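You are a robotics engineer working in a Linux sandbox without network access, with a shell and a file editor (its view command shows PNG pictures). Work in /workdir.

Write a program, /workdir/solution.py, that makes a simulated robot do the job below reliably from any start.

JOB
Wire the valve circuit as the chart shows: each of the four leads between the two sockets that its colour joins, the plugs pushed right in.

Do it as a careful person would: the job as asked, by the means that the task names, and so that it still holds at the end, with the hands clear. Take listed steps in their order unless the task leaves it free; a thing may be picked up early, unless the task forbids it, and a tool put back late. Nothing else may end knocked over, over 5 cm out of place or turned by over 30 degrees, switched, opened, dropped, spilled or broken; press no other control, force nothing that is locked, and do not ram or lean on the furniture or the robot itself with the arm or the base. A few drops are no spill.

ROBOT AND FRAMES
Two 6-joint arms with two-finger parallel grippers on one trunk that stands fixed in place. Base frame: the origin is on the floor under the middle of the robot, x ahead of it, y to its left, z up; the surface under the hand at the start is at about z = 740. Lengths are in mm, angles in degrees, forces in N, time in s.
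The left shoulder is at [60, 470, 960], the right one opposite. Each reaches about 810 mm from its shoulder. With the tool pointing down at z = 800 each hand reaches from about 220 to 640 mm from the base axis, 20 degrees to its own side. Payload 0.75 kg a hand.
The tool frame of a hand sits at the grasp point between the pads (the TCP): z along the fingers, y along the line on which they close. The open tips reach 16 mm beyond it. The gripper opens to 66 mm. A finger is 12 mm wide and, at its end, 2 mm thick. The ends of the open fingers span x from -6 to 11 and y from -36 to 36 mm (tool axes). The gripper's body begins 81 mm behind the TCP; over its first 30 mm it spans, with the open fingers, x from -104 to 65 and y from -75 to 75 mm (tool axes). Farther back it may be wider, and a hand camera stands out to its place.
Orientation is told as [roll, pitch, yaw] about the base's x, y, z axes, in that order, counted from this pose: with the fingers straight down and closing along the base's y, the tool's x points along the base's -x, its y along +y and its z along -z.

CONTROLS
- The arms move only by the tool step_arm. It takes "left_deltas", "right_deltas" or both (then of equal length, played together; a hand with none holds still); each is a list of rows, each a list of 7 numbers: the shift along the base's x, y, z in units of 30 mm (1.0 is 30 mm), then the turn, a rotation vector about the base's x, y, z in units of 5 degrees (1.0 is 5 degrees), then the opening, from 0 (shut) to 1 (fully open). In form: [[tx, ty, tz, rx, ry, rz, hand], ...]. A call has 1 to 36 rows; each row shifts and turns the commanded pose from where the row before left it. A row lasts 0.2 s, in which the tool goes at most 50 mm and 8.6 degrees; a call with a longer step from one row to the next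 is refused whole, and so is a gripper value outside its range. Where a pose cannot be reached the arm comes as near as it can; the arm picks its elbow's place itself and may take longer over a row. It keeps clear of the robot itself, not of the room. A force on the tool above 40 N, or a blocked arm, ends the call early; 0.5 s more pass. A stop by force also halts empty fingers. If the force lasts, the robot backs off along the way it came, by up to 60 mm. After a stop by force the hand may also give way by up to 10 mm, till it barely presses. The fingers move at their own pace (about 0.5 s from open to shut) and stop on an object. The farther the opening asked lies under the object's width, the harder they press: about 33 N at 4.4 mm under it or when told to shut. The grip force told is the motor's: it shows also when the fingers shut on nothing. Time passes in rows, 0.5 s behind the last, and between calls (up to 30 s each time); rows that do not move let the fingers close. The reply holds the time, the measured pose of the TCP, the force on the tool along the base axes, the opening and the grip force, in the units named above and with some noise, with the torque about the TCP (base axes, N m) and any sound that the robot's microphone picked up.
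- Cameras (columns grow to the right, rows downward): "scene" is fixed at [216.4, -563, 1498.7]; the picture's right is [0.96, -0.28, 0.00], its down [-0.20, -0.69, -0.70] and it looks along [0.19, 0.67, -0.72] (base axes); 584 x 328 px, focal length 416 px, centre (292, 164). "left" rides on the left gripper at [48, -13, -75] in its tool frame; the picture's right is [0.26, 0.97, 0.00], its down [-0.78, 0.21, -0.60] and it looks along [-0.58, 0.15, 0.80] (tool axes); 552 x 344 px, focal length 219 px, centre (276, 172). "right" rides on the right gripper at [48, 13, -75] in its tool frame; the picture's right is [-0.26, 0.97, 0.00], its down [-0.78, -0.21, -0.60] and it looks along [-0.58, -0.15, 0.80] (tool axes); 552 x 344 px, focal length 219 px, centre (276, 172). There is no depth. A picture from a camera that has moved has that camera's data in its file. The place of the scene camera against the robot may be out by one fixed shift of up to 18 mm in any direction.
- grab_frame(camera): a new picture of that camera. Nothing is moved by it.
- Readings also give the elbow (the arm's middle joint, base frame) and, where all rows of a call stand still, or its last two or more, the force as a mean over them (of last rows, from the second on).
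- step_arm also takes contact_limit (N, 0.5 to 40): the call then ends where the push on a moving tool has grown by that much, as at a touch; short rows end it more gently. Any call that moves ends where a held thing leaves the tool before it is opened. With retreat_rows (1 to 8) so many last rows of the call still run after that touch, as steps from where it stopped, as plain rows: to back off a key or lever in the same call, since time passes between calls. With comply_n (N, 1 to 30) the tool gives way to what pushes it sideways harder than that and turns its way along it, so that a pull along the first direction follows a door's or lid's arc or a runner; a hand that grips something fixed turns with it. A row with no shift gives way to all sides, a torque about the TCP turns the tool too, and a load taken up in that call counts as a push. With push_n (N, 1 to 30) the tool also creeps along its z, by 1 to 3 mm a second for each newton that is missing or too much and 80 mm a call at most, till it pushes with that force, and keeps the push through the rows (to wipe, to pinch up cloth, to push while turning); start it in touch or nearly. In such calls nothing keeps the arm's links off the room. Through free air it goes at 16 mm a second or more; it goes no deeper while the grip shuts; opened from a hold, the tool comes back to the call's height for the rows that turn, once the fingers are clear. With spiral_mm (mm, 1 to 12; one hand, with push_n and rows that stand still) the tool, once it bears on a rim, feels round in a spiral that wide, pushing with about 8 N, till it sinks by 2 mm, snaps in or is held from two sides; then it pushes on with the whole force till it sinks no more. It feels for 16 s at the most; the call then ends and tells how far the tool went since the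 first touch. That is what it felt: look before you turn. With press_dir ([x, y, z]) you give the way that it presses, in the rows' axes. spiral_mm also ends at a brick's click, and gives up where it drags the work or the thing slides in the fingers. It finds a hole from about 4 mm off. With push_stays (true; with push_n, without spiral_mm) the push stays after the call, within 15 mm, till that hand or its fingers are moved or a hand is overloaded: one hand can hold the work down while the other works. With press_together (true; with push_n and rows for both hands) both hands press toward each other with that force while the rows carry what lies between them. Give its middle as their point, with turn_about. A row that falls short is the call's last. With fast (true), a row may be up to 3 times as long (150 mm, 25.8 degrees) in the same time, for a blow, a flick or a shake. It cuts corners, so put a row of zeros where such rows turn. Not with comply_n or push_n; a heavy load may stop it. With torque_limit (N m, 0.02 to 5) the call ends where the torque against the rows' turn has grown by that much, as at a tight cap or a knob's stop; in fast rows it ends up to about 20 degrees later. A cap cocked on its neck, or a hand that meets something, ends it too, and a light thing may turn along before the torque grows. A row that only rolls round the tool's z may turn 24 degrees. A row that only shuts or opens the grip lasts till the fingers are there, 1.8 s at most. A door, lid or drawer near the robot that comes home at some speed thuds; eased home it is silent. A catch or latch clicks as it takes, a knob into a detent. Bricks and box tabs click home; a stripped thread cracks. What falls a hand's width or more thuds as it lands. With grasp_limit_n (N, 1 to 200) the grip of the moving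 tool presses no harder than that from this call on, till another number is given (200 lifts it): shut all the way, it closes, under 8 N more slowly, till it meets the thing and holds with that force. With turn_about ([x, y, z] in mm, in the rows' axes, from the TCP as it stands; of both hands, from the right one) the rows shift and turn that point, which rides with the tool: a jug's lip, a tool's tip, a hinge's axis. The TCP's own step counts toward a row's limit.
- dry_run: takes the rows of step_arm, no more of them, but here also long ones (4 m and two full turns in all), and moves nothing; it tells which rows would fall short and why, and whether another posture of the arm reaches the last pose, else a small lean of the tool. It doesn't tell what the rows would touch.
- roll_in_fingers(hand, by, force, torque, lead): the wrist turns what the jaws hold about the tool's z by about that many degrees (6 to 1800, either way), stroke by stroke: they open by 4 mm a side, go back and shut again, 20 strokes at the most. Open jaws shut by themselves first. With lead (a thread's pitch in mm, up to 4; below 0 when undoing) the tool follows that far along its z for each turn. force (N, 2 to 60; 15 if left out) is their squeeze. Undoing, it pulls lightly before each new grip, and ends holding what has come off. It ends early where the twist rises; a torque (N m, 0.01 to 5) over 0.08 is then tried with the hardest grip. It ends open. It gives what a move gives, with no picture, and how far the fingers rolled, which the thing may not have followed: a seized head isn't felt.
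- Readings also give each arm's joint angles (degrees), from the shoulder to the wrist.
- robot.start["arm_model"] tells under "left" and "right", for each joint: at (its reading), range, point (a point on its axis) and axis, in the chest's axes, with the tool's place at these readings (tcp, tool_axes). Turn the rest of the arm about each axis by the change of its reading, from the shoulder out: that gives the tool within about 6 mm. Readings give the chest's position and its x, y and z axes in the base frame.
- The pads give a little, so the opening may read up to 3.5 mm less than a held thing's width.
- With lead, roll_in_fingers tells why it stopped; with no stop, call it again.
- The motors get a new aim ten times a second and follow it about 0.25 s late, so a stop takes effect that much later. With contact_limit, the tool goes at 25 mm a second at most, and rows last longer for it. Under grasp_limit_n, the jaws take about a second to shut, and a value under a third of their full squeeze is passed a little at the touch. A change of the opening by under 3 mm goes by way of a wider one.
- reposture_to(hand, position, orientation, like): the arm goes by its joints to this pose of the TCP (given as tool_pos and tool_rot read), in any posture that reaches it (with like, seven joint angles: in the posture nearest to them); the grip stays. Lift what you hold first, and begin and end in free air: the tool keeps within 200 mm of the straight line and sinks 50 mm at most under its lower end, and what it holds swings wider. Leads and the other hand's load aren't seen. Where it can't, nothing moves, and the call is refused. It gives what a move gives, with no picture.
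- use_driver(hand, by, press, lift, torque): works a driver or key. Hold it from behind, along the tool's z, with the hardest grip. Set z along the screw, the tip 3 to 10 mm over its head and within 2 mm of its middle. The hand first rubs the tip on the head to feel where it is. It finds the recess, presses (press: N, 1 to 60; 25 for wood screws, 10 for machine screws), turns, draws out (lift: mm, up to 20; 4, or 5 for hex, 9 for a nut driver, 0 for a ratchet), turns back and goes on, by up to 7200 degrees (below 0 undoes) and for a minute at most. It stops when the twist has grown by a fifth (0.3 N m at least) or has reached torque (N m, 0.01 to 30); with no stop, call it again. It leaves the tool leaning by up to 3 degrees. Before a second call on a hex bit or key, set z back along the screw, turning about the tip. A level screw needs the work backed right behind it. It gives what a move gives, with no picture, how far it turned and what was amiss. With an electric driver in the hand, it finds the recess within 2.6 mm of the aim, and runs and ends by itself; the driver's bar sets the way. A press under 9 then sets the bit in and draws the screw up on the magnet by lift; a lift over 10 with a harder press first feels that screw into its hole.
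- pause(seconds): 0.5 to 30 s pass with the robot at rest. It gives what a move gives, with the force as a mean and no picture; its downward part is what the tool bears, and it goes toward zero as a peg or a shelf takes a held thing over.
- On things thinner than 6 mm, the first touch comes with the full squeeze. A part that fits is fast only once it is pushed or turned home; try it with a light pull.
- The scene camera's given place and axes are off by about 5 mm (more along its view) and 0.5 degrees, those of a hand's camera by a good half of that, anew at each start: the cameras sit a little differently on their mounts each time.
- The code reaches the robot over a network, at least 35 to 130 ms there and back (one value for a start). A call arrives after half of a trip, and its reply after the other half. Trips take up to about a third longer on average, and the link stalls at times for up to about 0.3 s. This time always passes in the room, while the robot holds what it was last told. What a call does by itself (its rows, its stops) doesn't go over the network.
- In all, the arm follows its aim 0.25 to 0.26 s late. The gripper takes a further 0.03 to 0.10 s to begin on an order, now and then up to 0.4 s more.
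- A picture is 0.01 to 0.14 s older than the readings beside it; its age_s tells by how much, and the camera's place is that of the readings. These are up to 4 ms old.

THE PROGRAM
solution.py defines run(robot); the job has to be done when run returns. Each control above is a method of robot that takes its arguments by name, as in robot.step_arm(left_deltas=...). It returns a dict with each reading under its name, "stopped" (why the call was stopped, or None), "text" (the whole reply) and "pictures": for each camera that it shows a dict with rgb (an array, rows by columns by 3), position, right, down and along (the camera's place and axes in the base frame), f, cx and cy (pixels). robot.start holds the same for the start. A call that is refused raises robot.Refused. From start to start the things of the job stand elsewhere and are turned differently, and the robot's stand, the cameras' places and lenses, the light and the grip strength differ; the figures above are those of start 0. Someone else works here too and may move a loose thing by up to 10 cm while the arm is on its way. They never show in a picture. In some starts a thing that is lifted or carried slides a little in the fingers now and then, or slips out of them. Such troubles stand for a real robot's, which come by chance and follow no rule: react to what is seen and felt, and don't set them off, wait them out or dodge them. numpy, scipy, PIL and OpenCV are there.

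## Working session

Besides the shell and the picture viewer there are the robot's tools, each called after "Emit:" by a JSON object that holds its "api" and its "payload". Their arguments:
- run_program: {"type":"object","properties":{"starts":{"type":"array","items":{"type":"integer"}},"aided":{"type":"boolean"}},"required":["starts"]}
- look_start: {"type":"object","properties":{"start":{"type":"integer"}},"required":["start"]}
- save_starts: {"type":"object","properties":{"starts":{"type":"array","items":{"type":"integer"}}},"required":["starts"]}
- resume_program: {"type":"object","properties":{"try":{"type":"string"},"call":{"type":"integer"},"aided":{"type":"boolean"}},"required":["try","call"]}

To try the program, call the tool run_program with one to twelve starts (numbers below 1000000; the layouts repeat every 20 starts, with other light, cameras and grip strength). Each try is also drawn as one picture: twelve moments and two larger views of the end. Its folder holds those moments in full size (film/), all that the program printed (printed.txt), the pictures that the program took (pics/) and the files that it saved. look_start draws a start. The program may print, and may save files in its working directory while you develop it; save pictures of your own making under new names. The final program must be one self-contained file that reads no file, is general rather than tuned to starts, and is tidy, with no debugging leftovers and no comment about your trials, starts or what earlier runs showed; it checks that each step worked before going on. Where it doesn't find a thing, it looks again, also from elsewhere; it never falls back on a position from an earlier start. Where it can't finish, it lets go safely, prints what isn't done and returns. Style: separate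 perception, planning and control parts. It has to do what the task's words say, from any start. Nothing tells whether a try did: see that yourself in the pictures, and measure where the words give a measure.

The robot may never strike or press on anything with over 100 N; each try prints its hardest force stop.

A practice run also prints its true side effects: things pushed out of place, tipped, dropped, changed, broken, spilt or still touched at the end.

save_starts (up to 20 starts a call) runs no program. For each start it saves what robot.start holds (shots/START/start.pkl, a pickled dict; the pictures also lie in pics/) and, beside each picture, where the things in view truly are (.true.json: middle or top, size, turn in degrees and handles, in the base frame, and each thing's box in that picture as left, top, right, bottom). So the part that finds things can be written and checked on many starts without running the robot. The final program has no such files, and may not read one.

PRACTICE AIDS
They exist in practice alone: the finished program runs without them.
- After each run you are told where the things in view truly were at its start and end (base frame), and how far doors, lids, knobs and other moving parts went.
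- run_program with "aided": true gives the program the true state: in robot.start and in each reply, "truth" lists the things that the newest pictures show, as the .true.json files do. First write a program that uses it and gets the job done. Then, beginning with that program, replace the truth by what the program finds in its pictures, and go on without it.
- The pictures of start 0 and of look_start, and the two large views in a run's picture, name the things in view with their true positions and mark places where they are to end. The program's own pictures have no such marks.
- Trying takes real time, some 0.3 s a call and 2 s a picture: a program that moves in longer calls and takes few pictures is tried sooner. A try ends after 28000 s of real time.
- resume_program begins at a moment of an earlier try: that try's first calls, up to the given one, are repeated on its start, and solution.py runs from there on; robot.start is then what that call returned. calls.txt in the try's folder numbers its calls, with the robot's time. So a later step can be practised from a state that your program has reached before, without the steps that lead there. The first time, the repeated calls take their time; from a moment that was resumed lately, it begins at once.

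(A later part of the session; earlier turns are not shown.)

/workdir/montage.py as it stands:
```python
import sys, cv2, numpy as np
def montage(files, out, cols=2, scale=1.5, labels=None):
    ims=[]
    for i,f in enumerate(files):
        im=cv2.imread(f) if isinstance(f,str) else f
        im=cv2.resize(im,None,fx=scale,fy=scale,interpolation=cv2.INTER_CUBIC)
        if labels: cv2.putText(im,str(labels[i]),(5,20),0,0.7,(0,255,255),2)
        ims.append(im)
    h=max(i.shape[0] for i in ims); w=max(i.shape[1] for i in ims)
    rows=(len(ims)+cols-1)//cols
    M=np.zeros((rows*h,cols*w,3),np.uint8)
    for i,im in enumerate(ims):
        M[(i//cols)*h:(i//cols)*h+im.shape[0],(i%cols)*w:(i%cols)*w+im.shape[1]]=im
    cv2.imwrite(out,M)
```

Emit:
{"api": "run_program", "payload": {"starts": [4], "aided": true}}

```text
start 4: the program ran to its end; ended at 16 s after 11 calls; force stops 0; side effects: none; picture: runs/003_start4/film.png
truly, at the start (base frame, mm): red lead middle [268.0, -24.0, 744.0]; red plug middle [400.0, -45.0, 747.0], turned -102.0 degrees; red plug middle [376.0, -85.0, 746.0], turned -108.0 degrees; black lead middle [398.0, 237.0, 743.0]; black plug middle [496.0, 321.0, 746.0], turned -60.0 degrees; black plug middle [520.0, 279.0, 746.0], turned -60.0 degrees; green lead middle [266.0, -270.0, 743.0]; green plug middle [366.0, -188.0, 746.0], turned -61.0 degrees; green plug middle [389.0, -230.0, 746.0], turned -61.0 degrees; blue lead middle [289.0, 9.0, 744.0]; blue plug middle [401.0, 72.0, 746.0], turned -72.0 degrees; blue plug middle [417.0, 27.0, 746.0], turned -70.0 degrees; end cap middle [330.0, 427.0, 764.0], turned -20.0 degrees; small piston middle [447.0, 429.0, 755.0], turned -90.0 degrees; wiring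 chart middle [734.0, 19.0, 893.0], turned -96.0 degrees
truly, at the end (base frame, mm): red lead middle [268.0, -24.0, 744.0]; red plug middle [400.0, -45.0, 747.0], turned -102.0 degrees; red plug middle [376.0, -85.0, 746.0], turned -108.0 degrees; black lead middle [398.0, 237.0, 743.0]; black plug middle [496.0, 321.0, 746.0], turned -60.0 degrees; black plug middle [520.0, 279.0, 746.0], turned -60.0 degrees; green lead middle [266.0, -270.0, 743.0]; green plug middle [366.0, -188.0, 746.0], turned -61.0 degrees; green plug middle [389.0, -230.0, 746.0], turned -61.0 degrees; blue lead middle [289.0, 9.0, 744.0]; blue plug middle [401.0, 72.0, 746.0], turned -72.0 degrees; blue plug middle [417.0, 27.0, 746.0], turned -70.0 degrees; wiring chart middle [734.0, 19.0, 893.0], turned -96.0 degrees
4.8, -1.2] [-0.7, 0.1, -3.5] None [] 0.95 16.2
['stopped', 'text', 'taken', 'truth', 'pictures'] 1.2602183818817139 taken
{'stopped': None, 'text': 'left hand would fall short: row 1 (row 1: joint 2 at its end (1 is at the shoulder); short by 204.0 mm and 0.0 degrees; no clear posture reaches the last pose from here)', 'left hand would fall short': 'row 1 (row 1: joint 2 at its end (1 is at the shoulder); short by 204.0 mm and 0.0 degrees; no clear posture reaches the last pose from here)', 'truth': [{'name': 'red lead', 'centre': [268.0, -24.0, 744.0], 'corners': [[373.0, -40.0, 747.0], [206.0, 24.0, 742.0], [187.0, -16.0, 742.0], [349.0, -77.0, 746.0]], 'top_z': 747.0}, {'name': 'red plug', 'centre': [400.0, -45.0, 747.0], 'size': [13.0, 13.0, 59.0], 'yaw': -102.0, 'tilt': 90, 'foot_top_z': [740.0, 753.0]}, {'name': 'red plug', 'centre': [376.0, -85.0, 746.0], 'size': [13.0, 13.0, 59.0], 'yaw': -108.0, 'tilt': 90, 'foot_top_z': [740.0, 753.0]}, {'name': 'black lead', 'centre':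 [398.0, 237.0, 743.0], 'corners': [[496.0, 265.0, 746.0], [472.0, 307.0, 746.0], [324.0, 222.0, 742.0], [346.0, 175.0, 742.0]], 'top_z': 746.0}, {'name': 'black plug', 'centre': [496.0, 321.0, 746.0], 'size': [13.0, 13.0, 59.0], 'yaw': -60.0, 'tilt': 90, 'foot_top_z': [740.0, 753.0]}, {'name': 'black plug', 'centre': [520.0, 279.0, 746.0], 'size': [13.0, 13.0, 59.0], 'yaw': -60.0, 'tilt': 90, 'foot_top_z': [740.0, 753.0]}, {'name': 'green lead', 'centre': [266.0, -270.0, 743.0], 'corners': [[365.0, -243.0, 746.0], [342.0, -201.0, 746.0], [192.0, -284.0, 742.0], [213.0, -331.0, 742.0]], 'top_z': 746.0}, {'name': 'green plug', 'centre': [366.0, -188.0, 746.0], 'size': [13.0, 13.0, 59.0], 'yaw': -61.0, 'tilt': 90, 'foot_top_z': [740.0, 753.0]}, {'name': 'green plug', 'centre': [389.0, -230.0, 746.0], 'size': [13.0, 13.0, 59.0], 'yaw': -61.0, 'tilt': 90, 'foot_top_z': [740.0, 753.0]}, {'name': 'blue lead', 'centre': [289.0, 9.0, 744.0], 'corners': [[391.0, 18.0, 746.0], [375.0, 64.0, 746.0], [212.0, 14.0, 747.0], [227.0, -40.0, 744.0]], 'top_z': 747.0}, {'name': 'blue plug', 'centre': [401.0, 72.0, 746.0], 'size': [13.0, 13.0, 59.0], 'yaw': -72.0, 'tilt': 90, 'foot_top_z': [739.0, 754.0]}, {'name': 'blue plug', 'centre': [417.0, 27.0, 746.0], 'size': [13.0, 13.0, 59.0], 'yaw': -70.0, 'tilt': 90, 'foot_top_z': [740.0, 753.0]}, {'name': 'wiring chart', 'centre': [734.0, 19.0, 893.0], 'size': [420.0, 193.0, 305.0], 'yaw': -96.0, 'tilt': 0, 'foot_top_z': [740.0, 1045.0]}], 'pictures': {}}
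```

```bash
cd /workdir; ls -R runs/003_start4 | head -60; cut -c1-400 runs/003_start4/printed.txt; cat runs/003_start4/calls.txt | cut -c1-200
```

```text
runs/003_start4:
calls.txt
film
film.png
log.pkl
pics
printed.txt
solution.py

runs/003_start4/film:
00_0s.png
01_0s.png
02_6s.png
03_6s.png
04_6s.png
05_6s.png
06_12s.png
07_12s.png
08_12s.png
09_12s.png
10_16s.png
11_16s.png

runs/003_start4/pics:
000_left.json
000_left.png
000_right.json
000_right.png
000_scene.json
000_scene.png
012_left.json
012_left.png
['stopped', 'text', 'time_s', 'left_tool_pos', 'left_tool_rot', 'left_wrist_force', 'left_torque', 'left_opening', 'left_grip_force', 'left_joint angles', 'left_elbow', 'right_tool_pos', 'right_tool_rot', 'right_wrist_force', 'right_torque', 'right_opening', 'right_grip_force', 'right_joint angles', 'right_elbow', 'chest position', 'chest axes', 'truth', 'pictures', 'arm_model'] ['Refused', '__cla
right [330, -300, 1000] [0, 0, 0] -> [330.8, -299.5, 1001.1] [-0.1, 0.5, -0.1] [4.8, 3.7, 1.1] None [] 1.2 2.2
time_s: 2.2
left_tool_pos: [331.5, 122.0, 1046.1]
left_tool_rot: [1.2, 1.0, -0.3]
left_wrist_force: [-2.9, 2.5, -2.0]
left_mean force: [-2.79, 3.22, -1.87]
left_torque: [-0.04, -0.06, 0.04]
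left_opening: 66.1
left_grip_force: 0.0
left_joint angles: [52.0, 17.6, 0.0, 69.1, 0.1, 94.9, 51.7]
left_elbow: [151.5, 353.4, 1226.8]
right_tool_pos: [330.8, -299.5, 1001.1]
right_tool_rot: [-0.1, 0.5, -0.1]
right_wrist_force: [4.8, 3.7, 1.1]
right_mean force: [4.22, 3.29, 0.79]
right_torque: [-0.06, 0.02, -0.04]
right_opening: 66.1
right_grip_force: 0.0
right_joint angles: [32.0, -5.9, 0.0, 108.1, 0.3, 78.3, 32.1]
right_elbow: [83.1, -455.0, 1263.6]
right joints allow a turn about the tool's z of: [140.0, -200.0]
chest position: [-0.0, -0.1, 960.1]
chest axes: [[1.0, 0.0, 0.0], [0.0, 1.0, 0.0], [0.0, 0.0, 1.0]]
left [380, 100, 900] [0, 0, 0] -> [378.7, 99.7, 904.2] [-0.5, -0.4, 0.3] [-0.8, 1.0, 2.1] None [] 1.34 4.3
left [380, 100, 900] [0, 0, 0] -> [379.7, 100.5, 898.1] [-0.2, 0.1, -0.2] [-2.2, 2.7, 0.2] None [] 0.6 5.5
left [440, 100, 850] [0, -20, 0] -> [442.5, 101.1, 852.1] [-0.1, -20.0, 0.0] [0.5, 0.3, 1.6] None [] 2.69 7.2
left [440, 100, 810] [0, -30, 0] -> [439.6, 101.4, 811.4] [0.2, -30.2, -0.2] [1.0, -1.5, 1.8] None [] 0.72 8.6
left [480, 60, 800] [0, -30, 0] -> [474.4, 61.9, 791.5] [0.4, -29.7, -0.4] [-7.0, 6.2, 1.4] None [] 0.8 9.9
left [480, 60, 800] [0, 0, 0] -> [480.9, 58.7, 799.2] [0.3, 0.0, 0.8] [-9.5, 9.2, 1.7] None [] 1.03 11.9
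left [480, 60, 800] [0, -45, 0] -> [482.2, 62.2, 791.1] [1.6, -44.4, -2.1] [4.5, -6.5, -3.0] None [] 2.6 14.5
left [400, 0, 830] [0, -45, 0] -> [398.8, 2.6, 825.2] [1.4, -44.8, -1.2] [-0.7, 0.1, -3.5] None [] 0.95 16.2
['stopped', 'text', 'taken', 'truth', 'pictures'] 1.2602183818817139 taken
{'stopped': None, 'text': 'left hand would fall short: row 1 (row 1: joint 2 at its end (1 is at the shoulder); short by 204.0 mm and 0.0 degrees; no clear posture reaches the last pose from here)', 'left hand would fall short': 'row 1 (row 1: joint 2 at its end (1 is at the shoulder); short by 204.0 mm and 0.0 degrees; no clear posture reaches the last pose from here)', 'truth': [{'name': 'red le
1 2.2 s step_arm
2 4.3 s step_arm
3 5.5 s step_arm
4 7.2 s step_arm
5 8.6 s step_arm
6 9.9 s step_arm
7 11.9 s step_arm
8 14.5 s step_arm
9 16.2 s step_arm
10 16.3 s grab_frame
11 16.3 s dry_run
```

View /workdir/runs/003_start4/film.png

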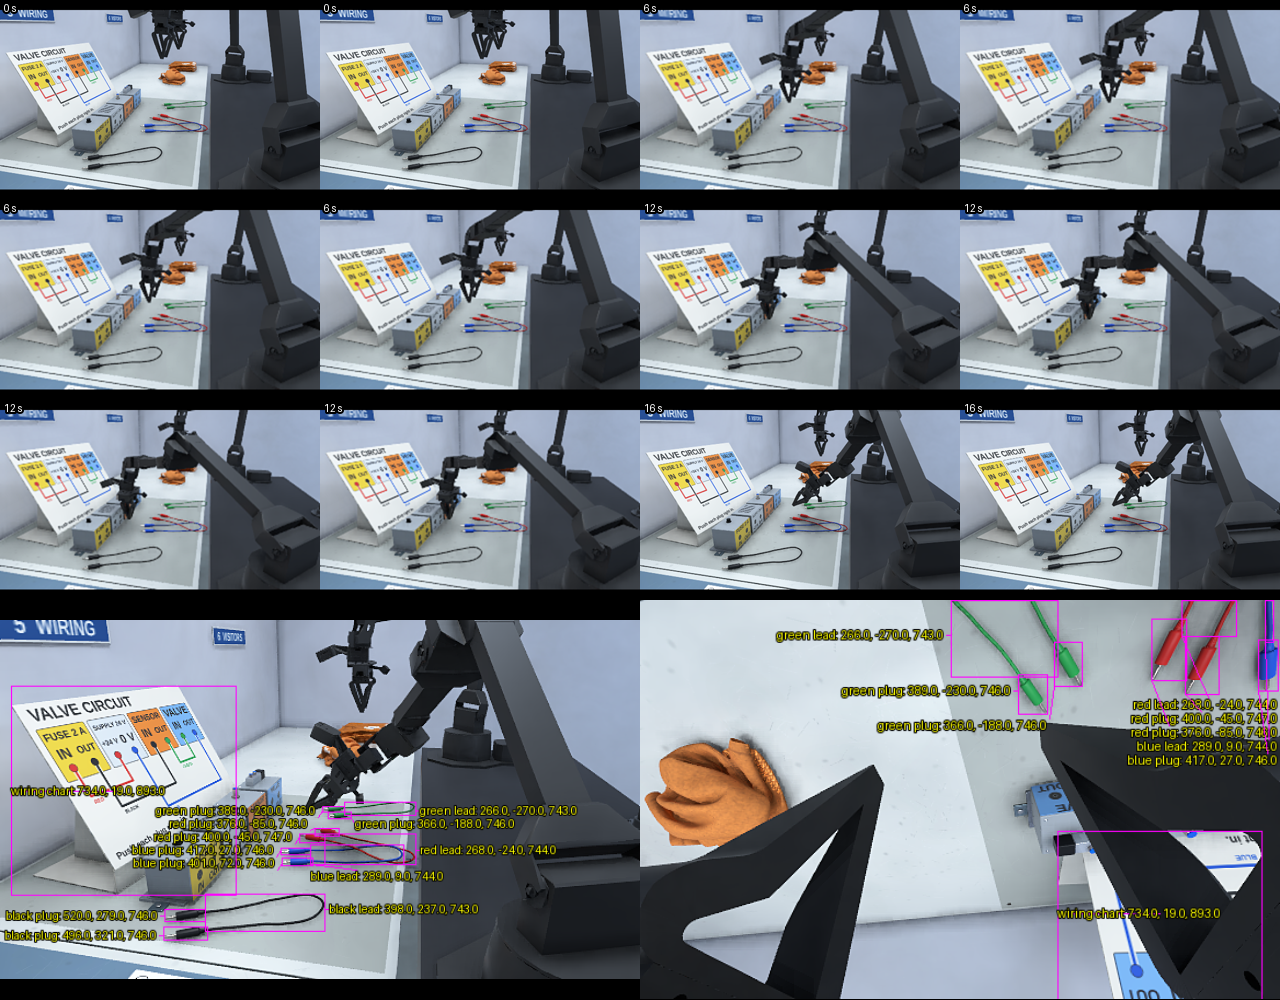

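```bash
cd /workdir; cat > dev.py <<'E'
import numpy as np, time, pickle
from scipy.spatial.transform import Rotation as Rot
R0=np.diag([-1.,1,-1])
def rmat(rpy): return Rot.from_euler('xyz',rpy,degrees=True).as_matrix()@R0
def rpy(R): return Rot.from_matrix(R@R0).as_euler('xyz',degrees=True)
np.set_printoptions(precision=1,suppress=True,linewidth=200)
class Dev:
    def __init__(s,robot):
        s.r=robot; s.st=robot.start; s.log=[dict(s.st,kind='start')]
        s.cmd={k:[np.array(s.st[k+'_tool_pos']),rmat(s.st[k+'_tool_rot'])] for k in('left','right')}
        s.op={k:min(1,s.st[k+'_opening']/66) for k in('left','right')}
    def pos(s,k): return np.array(s.st[k+'_tool_pos'])
    def rot(s,k): return rmat(s.st[k+'_tool_rot'])
    def show(s,k,tag=''):
        st=s.st
        print(tag,k[0],'cmd',s.cmd[k][0],rpy(s.cmd[k][1]),'at',s.pos(k),np.array(st[k+'_tool_rot']),'F',np.array(st.get(k+'_mean force',st[k+'_wrist_force'])),'op',st[k+'_opening'],st[k+'_grip_force'],st['stopped'] or '',st['time_s'])
    def go(s,k,p=None,a=None,op=None,extra=2,step=30,quiet=False,**kw):
        p0,r0=s.cmd[k]
        p=p0 if p is None else np.array(p,float); r=r0 if a is None else (rmat(a) if np.size(a)==3 else a)
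        if op is not None: s.op[k]=op
        dp=p-p0; dr=Rot.from_matrix(r@r0.T).as_rotvec(degrees=True)
        n=int(max(1,np.ceil(np.linalg.norm(dp)/step),np.ceil(np.linalg.norm(dr)/7)))
        rows=[list(dp/n/30)+list(dr/n/5)+[s.op[k]]]*n+[[0]*6+[s.op[k]]]*extra
        s.st=s.r.step_arm(**{k+'_deltas':rows},**kw)
        s.cmd[k]=[p,r]
        if not quiet: s.show(k)
        s.log.append(dict(s.st,kind='move',cmd=(k,p,r)))
        if s.st['stopped']: s.cmd[k]=[s.pos(k),s.rot(k)]
        return s.st
    def by(s,k,d,**kw): return s.go(k,s.cmd[k][0]+np.array(d,float),**kw)
    def pic(s,k,tag=''):
        g=s.r.grab_frame(camera=k)
        e=dict(s.st,kind='pic',cam=k,tag=tag); e.update(pictures=g['pictures'],truth=g.get('truth'))
        s.log.append(e); return e
    def plugs(s,col):
        return [t for t in s.log[-1].get('truth') or [] if t['name']==col+' plug']
    def save(s): pickle.dump(s.log,open('log.pkl','wb'))
E
cat > solution.py <<'E'
import sys; sys.path.insert(0,'/workdir')
from dev import *
def run(robot):
    d=Dev(robot)
    d.go('right',[330,-300,1000],[0,0,0])
    L='left'
    for p,a,op in [([400,130,950],[0,0,0],1),([430,130,880],[0,0,0],1),([440,130,830],[0,-20,0],1),([470,130,800],[0,-35,0],1),([470,30,800],[0,-35,0],1),([440,30,830],[0,-20,0],1),([430,30,880],[0,0,0],1)]:
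        d.go(L,p,a,op); d.pic(L)
    d.go(L,[401,72,800],[0,-25,18],0.5); d.pic(L)
    d.go(L,[395,70,770],[0,-25,18],0.5); d.pic(L)
    d.go(L,[395,70,735],[0,-25,18],0.5,step=5,contact_limit=6,extra=0); print(d.st['text']); d.pic(L)
    d.go(L); d.by(L,[0,0,2]); d.pic(L)
    d.go(L,op=0,extra=4); d.pic(L); print(d.plugs('blue'))
    d.by(L,[0,0,40]); d.pic(L); print(d.plugs('blue'))
    d.go(L,[470,50,785],[0,-25,-6]); d.pic(L); d.pic('scene'); print(d.plugs('blue'))
    d.save()
E
cat > pics.py <<'E'
import sys,pickle,glob,cv2,numpy as np
from montage import montage
def load(run): return pickle.load(open(glob.glob(f'/workdir/runs/{int(run):03d}_*/log.pkl')[0],'rb'))
def piclist(log): return [e for e in log if e['kind']=='pic']
if __name__=='__main__':
    P=piclist(load(sys.argv[1])); idx=eval(sys.argv[2]) if len(sys.argv)>2 and sys.argv[2]!='all' else range(len(P))
    cols=int(sys.argv[3]) if len(sys.argv)>3 else 3; sc=float(sys.argv[4]) if len(sys.argv)>4 else 1.0
    montage([np.ascontiguousarray(P[i]['pictures'][P[i]['cam']]['rgb'][::-1,::-1,::-1] if P[i]['cam']!='scene' else P[i]['pictures']['scene']['rgb'][...,::-1]) for i in idx],'/workdir/view/p.png',cols,sc,[f"{i} {P[i]['tag']}" for i in idx])
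E
```

```text
(no output)
```

Emit:
{"api": "run_program", "payload": {"starts": [4], "aided": true}}

```text
start 4: the program ran to its end; ended at 27 s after 31 calls; force stops 0; side effects: w blue lead a is still touched; picture: runs/004_start4/film.png
truly, at the start (base frame, mm): red lead middle [268.0, -24.0, 744.0]; red plug middle [400.0, -45.0, 747.0], turned -102.0 degrees; red plug middle [376.0, -85.0, 746.0], turned -108.0 degrees; black lead middle [398.0, 237.0, 743.0]; black plug middle [496.0, 321.0, 746.0], turned -60.0 degrees; black plug middle [520.0, 279.0, 746.0], turned -60.0 degrees; green lead middle [266.0, -270.0, 743.0]; green plug middle [366.0, -188.0, 746.0], turned -61.0 degrees; green plug middle [389.0, -230.0, 746.0], turned -61.0 degrees; blue lead middle [289.0, 9.0, 744.0]; blue plug middle [401.0, 72.0, 746.0], turned -72.0 degrees; blue plug middle [417.0, 27.0, 746.0], turned -70.0 degrees; end cap middle [330.0, 427.0, 764.0], turned -20.0 degrees; small piston middle [447.0, 429.0, 755.0], turned -90.0 degrees; wiring chart middle [734.0, 19.0, 893.0], turned -96.0 degrees
truly, at the end (base frame, mm): red lead middle [268.0, -23.0, 744.0]; red plug middle [400.0, -45.0, 746.0], turned -102.0 degrees; red plug middle [376.0, -85.0, 746.0], turned -108.0 degrees; black lead middle [398.0, 237.0, 743.0]; black plug middle [496.0, 321.0, 746.0], turned -60.0 degrees; black plug middle [520.0, 279.0, 746.0], turned -60.0 degrees; green lead middle [266.0, -270.0, 743.0]; green plug middle [366.0, -188.0, 746.0], turned -61.0 degrees; green plug middle [389.0, -230.0, 746.0], turned -61.0 degrees; blue lead middle [324.0, 28.0, 753.0]; blue plug middle [472.0, 39.0, 778.0], turned -98.0 degrees; blue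 plug middle [419.0, 26.0, 747.0], turned -65.0 degrees; wiring chart middle [734.0, 19.0, 893.0], turned -96.0 degrees; small parts tray middle [470.0, 475.0, 744.0], turned -90.0 degrees
he force on the tool changed by as much as was asked; the commanded pose now lies on the row's line, as far along as the tool got 19.1
time_s: 19.1
left_tool_pos: [394.5, 76.1, 754.4]
left_tool_rot: [0.2, -25.8, 17.3]
left_wrist_force: [0.4, 1.0, 1.0]
left_torque: [-0.08, -0.09, 0.0]
left_opening: 32.7
left_grip_force: 0.1
left_joint angles: [59.1, 46.3, 0.0, 83.1, -33.7, 49.7, 98.3]
left_elbow: [194.1, 248.1, 1124.1]
right_tool_pos: [329.8, -300.0, 1000.9]
right_tool_rot: [0.0, 0.6, -0.1]
right_wrist_force: [0.4, 0.2, -1.2]
right_torque: [-0.02, -0.05, -0.04]
right_opening: 66.1
right_grip_force: 0.1
right_joint angles: [32.0, -6.1, 0.0, 108.4, 0.3, 78.2, 32.0]
right_elbow: [84.9, -454.4, 1263.4]
left joints allow a turn about the tool's z of: [270.0, -70.0]
chest position: [-0.0, -0.1, 960.1]
chest axes: [[1.0, 0.0, 0.0], [0.0, 1.0, 0.0], [0.0, 0.0, 1.0]]
stopped in row 6 (left hand): the force on the tool changed by as much as was asked; the commanded pose now lies on the row's line, as far along as the tool got
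 l cmd [394.5  76.1 754.4] [  0.2 -25.8  17.3] at [394.3  76.1 754.4] [  0.2 -25.7  17.4] F [ 1.2 -0.6 -0. ] op 33.0 0.0  20.3
 l cmd [394.5  76.1 756.4] [  0.2 -25.8  17.3] at [393.3  76.6 754.4] [  0.4 -25.5  17.5] F [ 1.6 -1.3 -0.5] op 32.9 0.0  21.4
 l cmd [394.5  76.1 756.4] [  0.2 -25.8  17.3] at [392.8  76.9 754.4] [  0.5 -25.4  17.6] F [ 1.1 -1.1 -0.1] op 11.5 33.3  23.3
[{'name': 'blue plug', 'centre': [402.0, 67.0, 747.0], 'size': [13.0, 13.0, 59.0], 'yaw': -75.0, 'tilt': 91, 'foot_top_z': [740.0, 755.0]}, {'name': 'blue plug', 'centre': [417.0, 27.0, 747.0], 'size': [13.0, 13.0, 59.0], 'yaw': -70.0, 'tilt': 90, 'foot_top_z': [740.0, 753.0]}]
 l cmd [394.5  76.1 796.4] [  0.2 -25.8  17.3] at [391.4  79.1 786.3] [  1.4 -25.2  17.4] F [ 0.9 -1.3 -3.5] op 11.5 33.1  24.7
[{'name': 'blue plug', 'centre': [401.0, 70.0, 780.0], 'size': [13.0, 13.0, 59.0], 'yaw': -75.0, 'tilt': 91, 'foot_top_z': [772.0, 787.0]}, {'name': 'blue plug', 'centre': [417.0, 27.0, 747.0], 'size': [13.0, 13.0, 59.0], 'yaw': -70.0, 'tilt': 90, 'foot_top_z': [740.0, 753.0]}]
 l cmd [470.  50. 785.] [ -0. -25.  -6.] at [464.8  50.7 785.7] [ -0.2 -24.   -5.4] F [-5.6  6.4  1.3] op 11.5 33.0  26.5
[{'name': 'blue plug', 'centre': [472.0, 39.0, 778.0], 'size': [13.0, 13.0, 59.0], 'yaw': -98.0, 'tilt': 90, 'foot_top_z': [770.0, 785.0]}, {'name': 'blue plug', 'centre': [419.0, 26.0, 747.0], 'size': [13.0, 13.0, 59.0], 'yaw': -65.0, 'tilt': 90, 'foot_top_z': [739.0, 754.0]}]
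```

```bash
cd /workdir; head -12 runs/004_start4/printed.txt | cut -c1-200; python3 pics.py 4 all 3 1.1
```

```text
 r cmd [ 330. -300. 1000.] [0. 0. 0.] at [ 330.8 -299.2 1001. ] [0.  0.5 0. ] F [4.2 3.4 0.8] op 66.1 0.0  2.1
 l cmd [400. 130. 950.] [0. 0. 0.] at [397.5 130.7 955.2] [-0.5 -0.3  0. ] F [ 0.8 -0.8  2.1] op 66.1 0.2  3.9
 l cmd [430. 130. 880.] [0. 0. 0.] at [428.3 131.6 883.7] [-0.4 -0.2  0. ] F [ 0.1 -0.4  1.8] op 66.1 0.0  5.5
 l cmd [440. 130. 830.] [  0. -20.   0.] at [437.4 134.  823. ] [  0.5 -19.2  -0.4] F [ 5.2 -4.8 -2.2] op 66.1 0.1  7.1
 l cmd [470. 130. 800.] [  0. -35.   0.] at [469.4 133.8 805.5] [ -0.4 -35.5  -0.1] F [ 1.1 -0.7  2.1] op 66.1 0.1  8.8
 l cmd [470.  30. 800.] [  0. -35.   0.] at [465.1  34.9 797.2] [  0.3 -35.   -0.6] F [-4.7  6.9  1.9] op 66.1 0.1  10.6
 l cmd [440.  30. 830.] [  0. -20.   0.] at [430.4  36.8 810.4] [  1.6 -18.8  -0.9] F [-0.7  0.3 -3.3] op 66.1 0.1  12.2
 l cmd [430.  30. 880.] [0. 0. 0.] at [426.   34.  877.6] [0.1 0.  0.1] F [-7.7  9.2 -0.8] op 66.1 0.1  13.8
 l cmd [401.  72. 800.] [  0. -25.  18.] at [399.1  77.6 791.1] [  1.2 -25.2  16.9] F [ 4.8 -6.8 -3. ] op 33.1 0.1  15.8
 l cmd [395.  70. 770.] [  0. -25.  18.] at [396.   74.4 775.6] [ -0.5 -25.6  17.8] F [ 1.3 -1.1  2.2] op 33.1 0.0  17.2
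 l cmd [395.  70. 735.] [  0. -25.  18.] at [394.5  76.1 754.4] [  0.2 -25.8  17.3] F [0.4 1.  1. ] op 32.7 0.1 stopped in row 6 (left hand): the force on the tool changed by as much as was asked; the
time_s: 19.1
```

View /workdir/view/p.png

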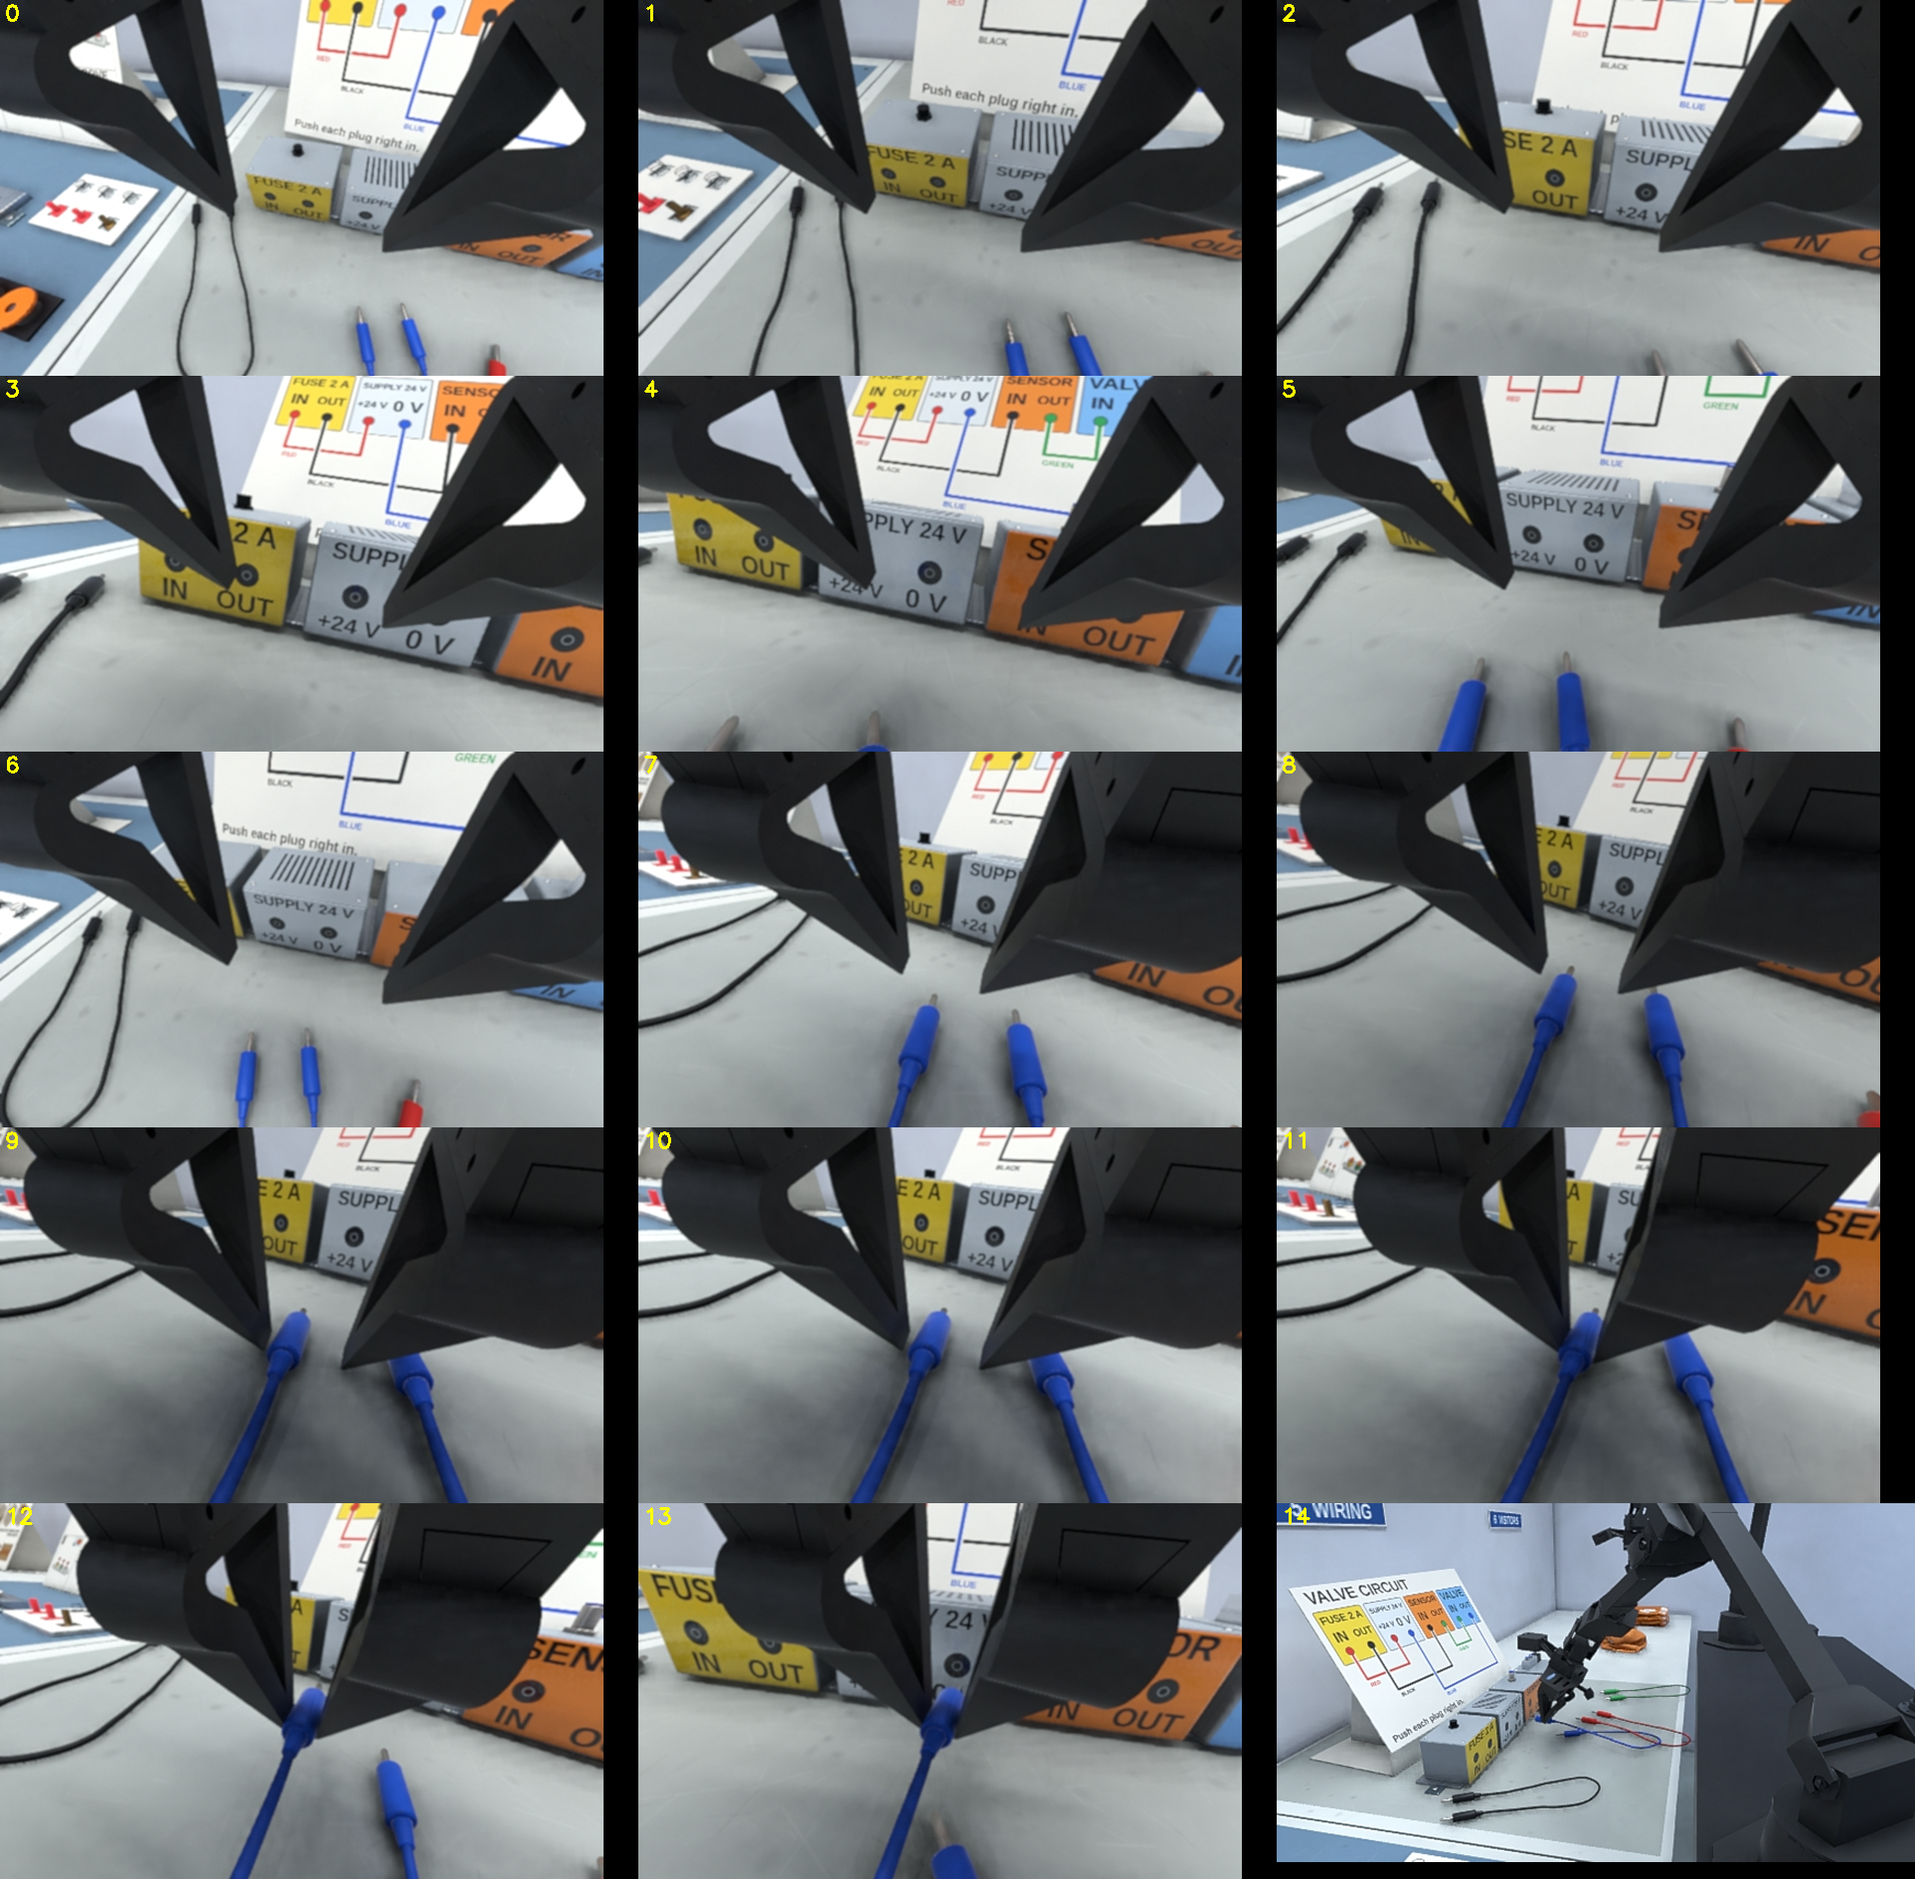

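```bash
cd /workdir; python3 -c "
from pics import *
P=piclist(load(4))
g=lambda i:np.ascontiguousarray(P[i]['pictures']['left']['rgb'][::-1,::-1,::-1])
montage([g(4)[90:260,20:320],g(3)[100:270,120:420],g(13)[90:260,150:450],g(7)[174:344,150:450]],'view/z.png',2,3)
for i in range(14): print(P[i]['pictures']['left']['position'],P[i]['pictures']['left']['age_s'],P[i]['left_joint angles'])
"
```

```text
[ 349.   118.6 1029.5] 0.077 [45.1, 25.1, 0.0, 74.8, 0.1, 79.6, 45.0]
[379.7 119.5 958.4] 0.098 [42.5, 33.2, 0.0, 75.3, 0.2, 71.1, 42.4]
[367.3 121.3 877.5] 0.075 [47.2, 32.5, 0.0, 91.9, -20.4, 44.4, 60.1]
[386.6 121.6 838.5] 0.086 [48.7, 35.5, 0.0, 96.7, -51.5, 33.3, 89.0]
[382.6  22.7 830.5] 0.096 [56.3, 48.7, 0.0, 71.9, -41.3, 46.3, 81.5]
[360.6  22.7 865.2] 0.073 [55.0, 47.0, 0.0, 66.9, -19.1, 57.6, 63.5]
[377.8  21.  952.4] 0.094 [50.0, 51.0, 0.0, 43.7, 0.0, 85.3, 50.0]
[331.1  42.1 837.9] 0.071 [58.4, 42.5, 0.0, 81.8, -30.8, 54.4, 93.4]
[327.5  39.8 822.4] 0.092 [58.9, 43.8, 0.0, 83.0, -32.4, 51.2, 96.8]
[325.7  41.1 800.3] 0.066 [59.1, 46.3, 0.0, 83.1, -33.7, 49.7, 98.3]
[325.1  41.3 800.7] 0.08 [59.1, 46.2, 0.0, 83.0, -33.3, 49.9, 98.3]
[324.9  41.2 800.8] 0.091 [59.1, 46.2, 0.0, 83.0, -33.1, 50.1, 98.3]
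[324.1  42.4 833.1] 0.078 [59.1, 42.5, 0.0, 83.0, -31.1, 54.1, 95.2]
[389.7  45.1 834.2] 0.098 [51.8, 48.0, 0.0, 71.7, -24.1, 45.7, 61.0]
```

View /workdir/view/z.png

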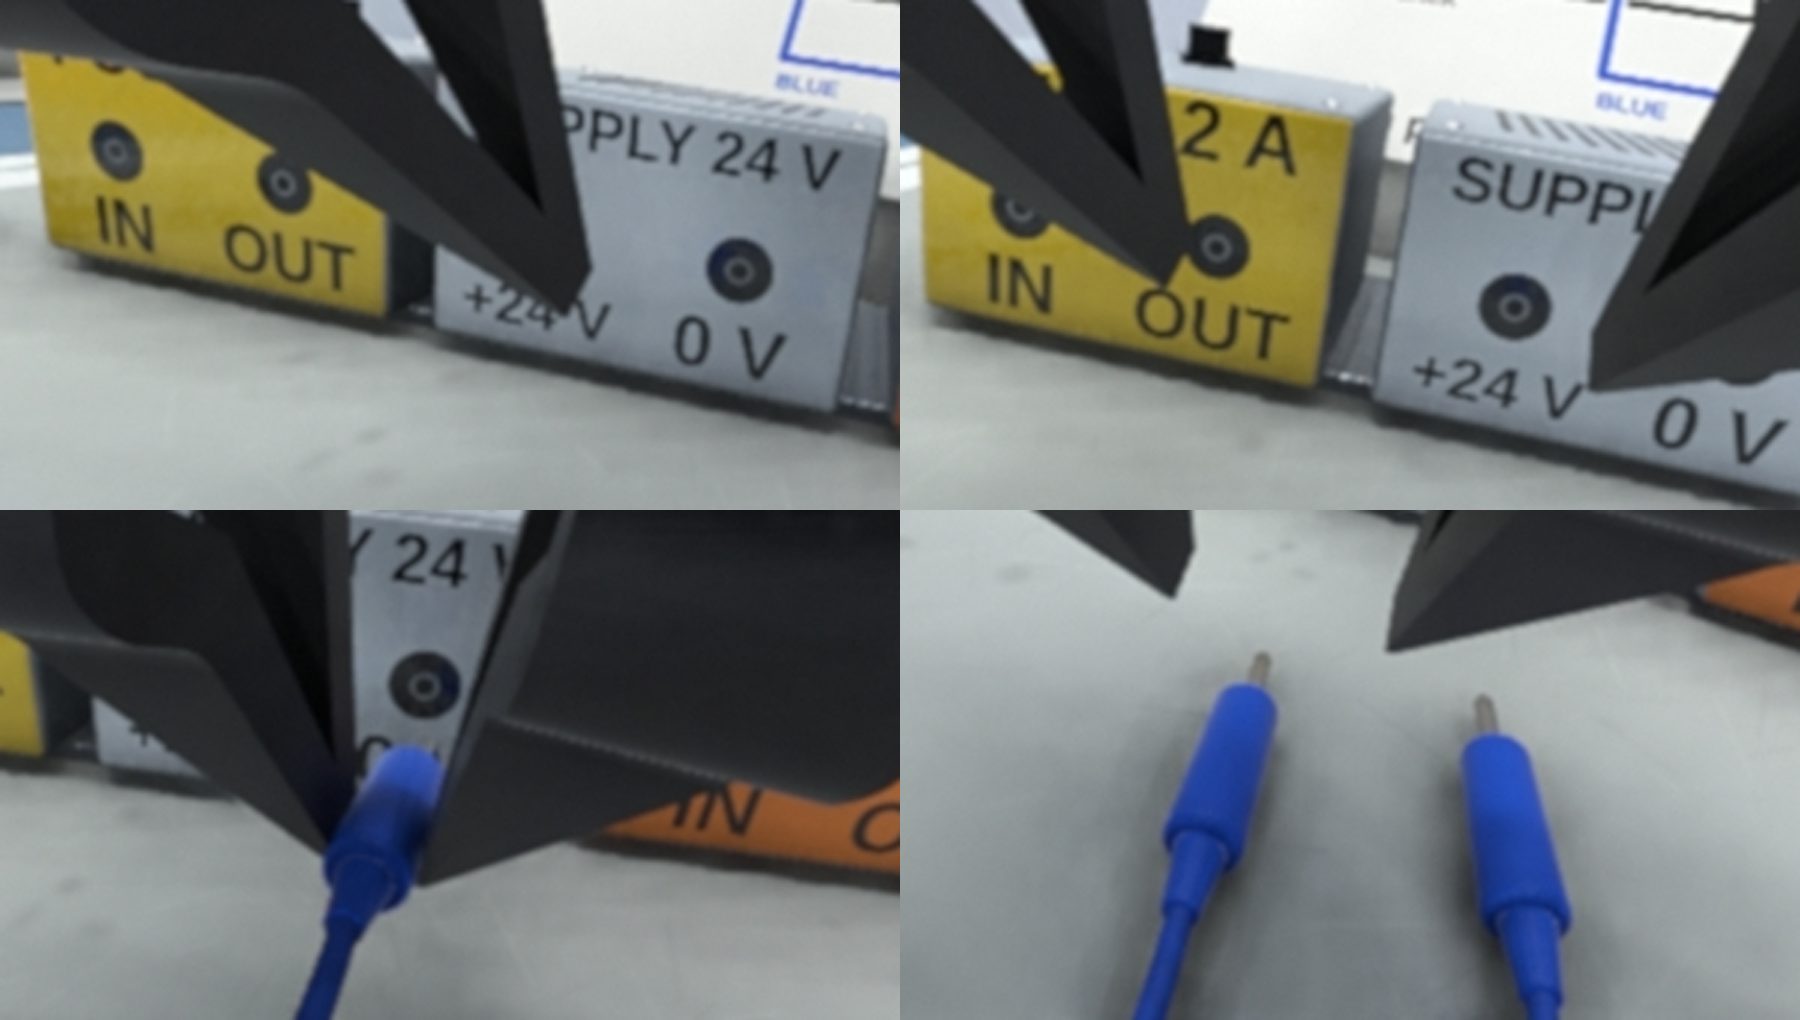

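```bash
cd /workdir; cat > kin.py <<'E'
import numpy as np
from scipy.spatial.transform import Rotation as Rot
from dev import rmat,rpy
class Kin:
    def __init__(s,model,chest=(0,0,960)):
        idx=[i for i,a in enumerate(model['axis']) if np.linalg.norm(a)>0.5]; s.idx=idx
        s.q0=np.array(model['at'])[idx]; s.ax=np.array(model['axis'])[idx]; s.ax/=np.linalg.norm(s.ax,axis=1)[:,None]
        s.pt=np.array(model['point'])[idx]+chest; s.tcp=np.array(model['tcp'])+chest
        u,_,v=np.linalg.svd(np.array(model['tool_axes']).T); s.R=u@v
        s.lim=np.array(model['range'])[idx]
    def fk(s,q,jac=False):
        R=np.eye(3); t=np.zeros(3); A=[];P=[]
        for i in range(6):
            A.append(R@s.ax[i]); P.append(R@s.pt[i]+t)
            Ri=Rot.from_rotvec(s.ax[i]*np.radians(q[i]-s.q0[i])).as_matrix()
            t=R@(s.pt[i]-Ri@s.pt[i])+t; R=R@Ri
        p=R@s.tcp+t
        if not jac: return p,R@s.R
        J=np.array([np.r_[np.cross(a,p-o)*np.pi/180,a] for a,o in zip(A,P)]).T
        return p,R@s.R,J
    def ik(s,p,R,q):
        q=np.array(q,float)
        for _ in range(30):
            pp,RR,J=s.fk(q,True)
            e=np.r_[p-pp,Rot.from_matrix(R@RR.T).as_rotvec(degrees=True)]
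            if np.abs(e).max()<1e-4: break
            dq=np.linalg.solve(J,e); q+=dq*min(1,20/np.abs(dq).max())
        return q
E
python3 -c "
from pics import *
from kin import *
np.set_printoptions(precision=2,suppress=True,linewidth=200)
L=load(4); K=Kin(L[0]['arm_model']['left']); qp=K.q0
for e in L:
    if e['kind']=='move' and e['cmd'][0]=='left':
        q=np.array(e['left_joint angles'])[K.idx]
        p,R=K.fk(q); qm=K.ik(np.array(e['left_tool_pos']),rmat(e['left_tool_rot']),q); qc=K.ik(e['cmd'][1],e['cmd'][2],q)
        print(p-e['left_tool_pos'],'move',qm-qp,'lag',qc-qm); qp=qm
"

```

```text
[ 0.09  0.11 -0.07] move [ -6.91   7.53   5.71   0.05 -15.12  -6.66] lag [-0.09  1.07 -0.72 -0.14  0.22 -0.07]
[-0.01  0.09 -0.17] move [-2.58  8.14  0.42  0.03 -8.41 -2.61] lag [ 0.07  1.   -1.01 -0.17  0.43  0.12]
[-0.    0.23 -0.12] move [  4.75  -0.67  16.56 -20.68 -26.63  17.78] lag [ 0.23 -0.33 -0.79 -0.39  0.4   0.59]
[0.2  0.13 0.  ] move [  1.5    2.98   4.86 -31.01 -11.12  28.81] lag [ 0.26  1.32 -1.5   1.08  0.73 -0.68]
[-0.3   0.07 -0.19] move [  7.5   13.18 -24.83  10.3   12.88  -7.56] lag [-0.14  1.01 -2.65  1.01  1.21 -1.1 ]
[ 0.47 -0.11  0.11] move [ -1.21  -1.73  -4.86  22.05  11.33 -17.94] lag [-0.36 -0.51 -2.79  0.16  1.31 -0.48]
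[ 0.25 -0.39  0.65] move [ -5.04   4.02 -23.14  19.11  27.66 -13.42] lag [-0.07  1.92 -4.12  0.06  2.13 -0.18]
[0.05 0.04 0.09] move [  8.4   -8.49  37.98 -30.78 -30.9   43.42] lag [ 0.01 -0.44 -1.24  0.8   0.71 -0.16]
[ 0.17  0.02 -0.14] move [ 0.51  1.26  1.22 -1.6  -3.17  3.29] lag [ 0.2   1.46 -1.87  1.03  0.95 -0.44]
[-0.34  0.37 -0.47] move [ 0.17  2.5   0.03 -1.3  -1.54  1.59] lag [ 0.04  3.29 -2.51  0.7  -0.66  0.53]
[-0.29 -0.25 -0.26] move [-0.01 -0.   -0.04  0.15  0.05 -0.04] lag [ 0.01  0.    0.04 -0.15 -0.05  0.04]
[ 0.3  -0.44  0.45] move [ 0.02 -0.03 -0.    0.32  0.25 -0.12] lag [-0.01 -0.22  0.07 -0.38 -0.12 -0.01]
[ 0.2  -0.12  0.27] move [ 0.01 -0.01 -0.01  0.17  0.15 -0.02] lag [-0.02 -0.2   0.08 -0.55 -0.28  0.01]
[ 0.13 -0.09 -0.3 ] move [ 0.01 -3.8   0.09  1.91  3.93 -2.9 ] lag [-0.03 -1.13  0.09 -0.49 -0.31 -0.26]
[-0.21 -0.36 -0.24] move [ -7.37   5.53 -11.38   7.15  -8.33 -34.33] lag [-0.16  0.5  -0.54 -1.13 -0.55  0.09]
```

```bash
cd /workdir; cat > solution.py <<'E'
import sys; sys.path.insert(0,'/workdir')
from dev import *
from kin import *
def run(robot):
    np.set_printoptions(precision=2,suppress=True,linewidth=200)
    d=Dev(robot)
    d.go('right',[330,-300,1000],[0,0,0])
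    L='left'; K=Kin(robot.start['arm_model'][L])
    def qm(): return K.ik(d.pos(L),d.rot(L),np.array(d.st[L+'_joint angles'])[K.idx])
    for P in ([450,100,840],[450,-20,840]):
        d.go(L,P,[0,-10,0],0.2)
        q0=K.ik(*d.cmd[L],qm())
        sg=np.array([1,1,1,1,1,1.])
        for a in [0,0,2,2,1.75,1.5,1.25,1,.75,.5,.25,0,-.25,-.5,-.75,-1,-1,-.75,-.5,-.25,0,.25,.5,.75,1,-2,2,0]:
            p,R=K.fk(q0+a*sg); d.go(L,p,R,extra=1,quiet=True)
            print(a,qm()-q0,'lag',q0+a*sg-qm(),np.array(d.st[L+'_wrist_force']),d.st['time_s'])
    d.save()
E
```

```text
(no output)
```

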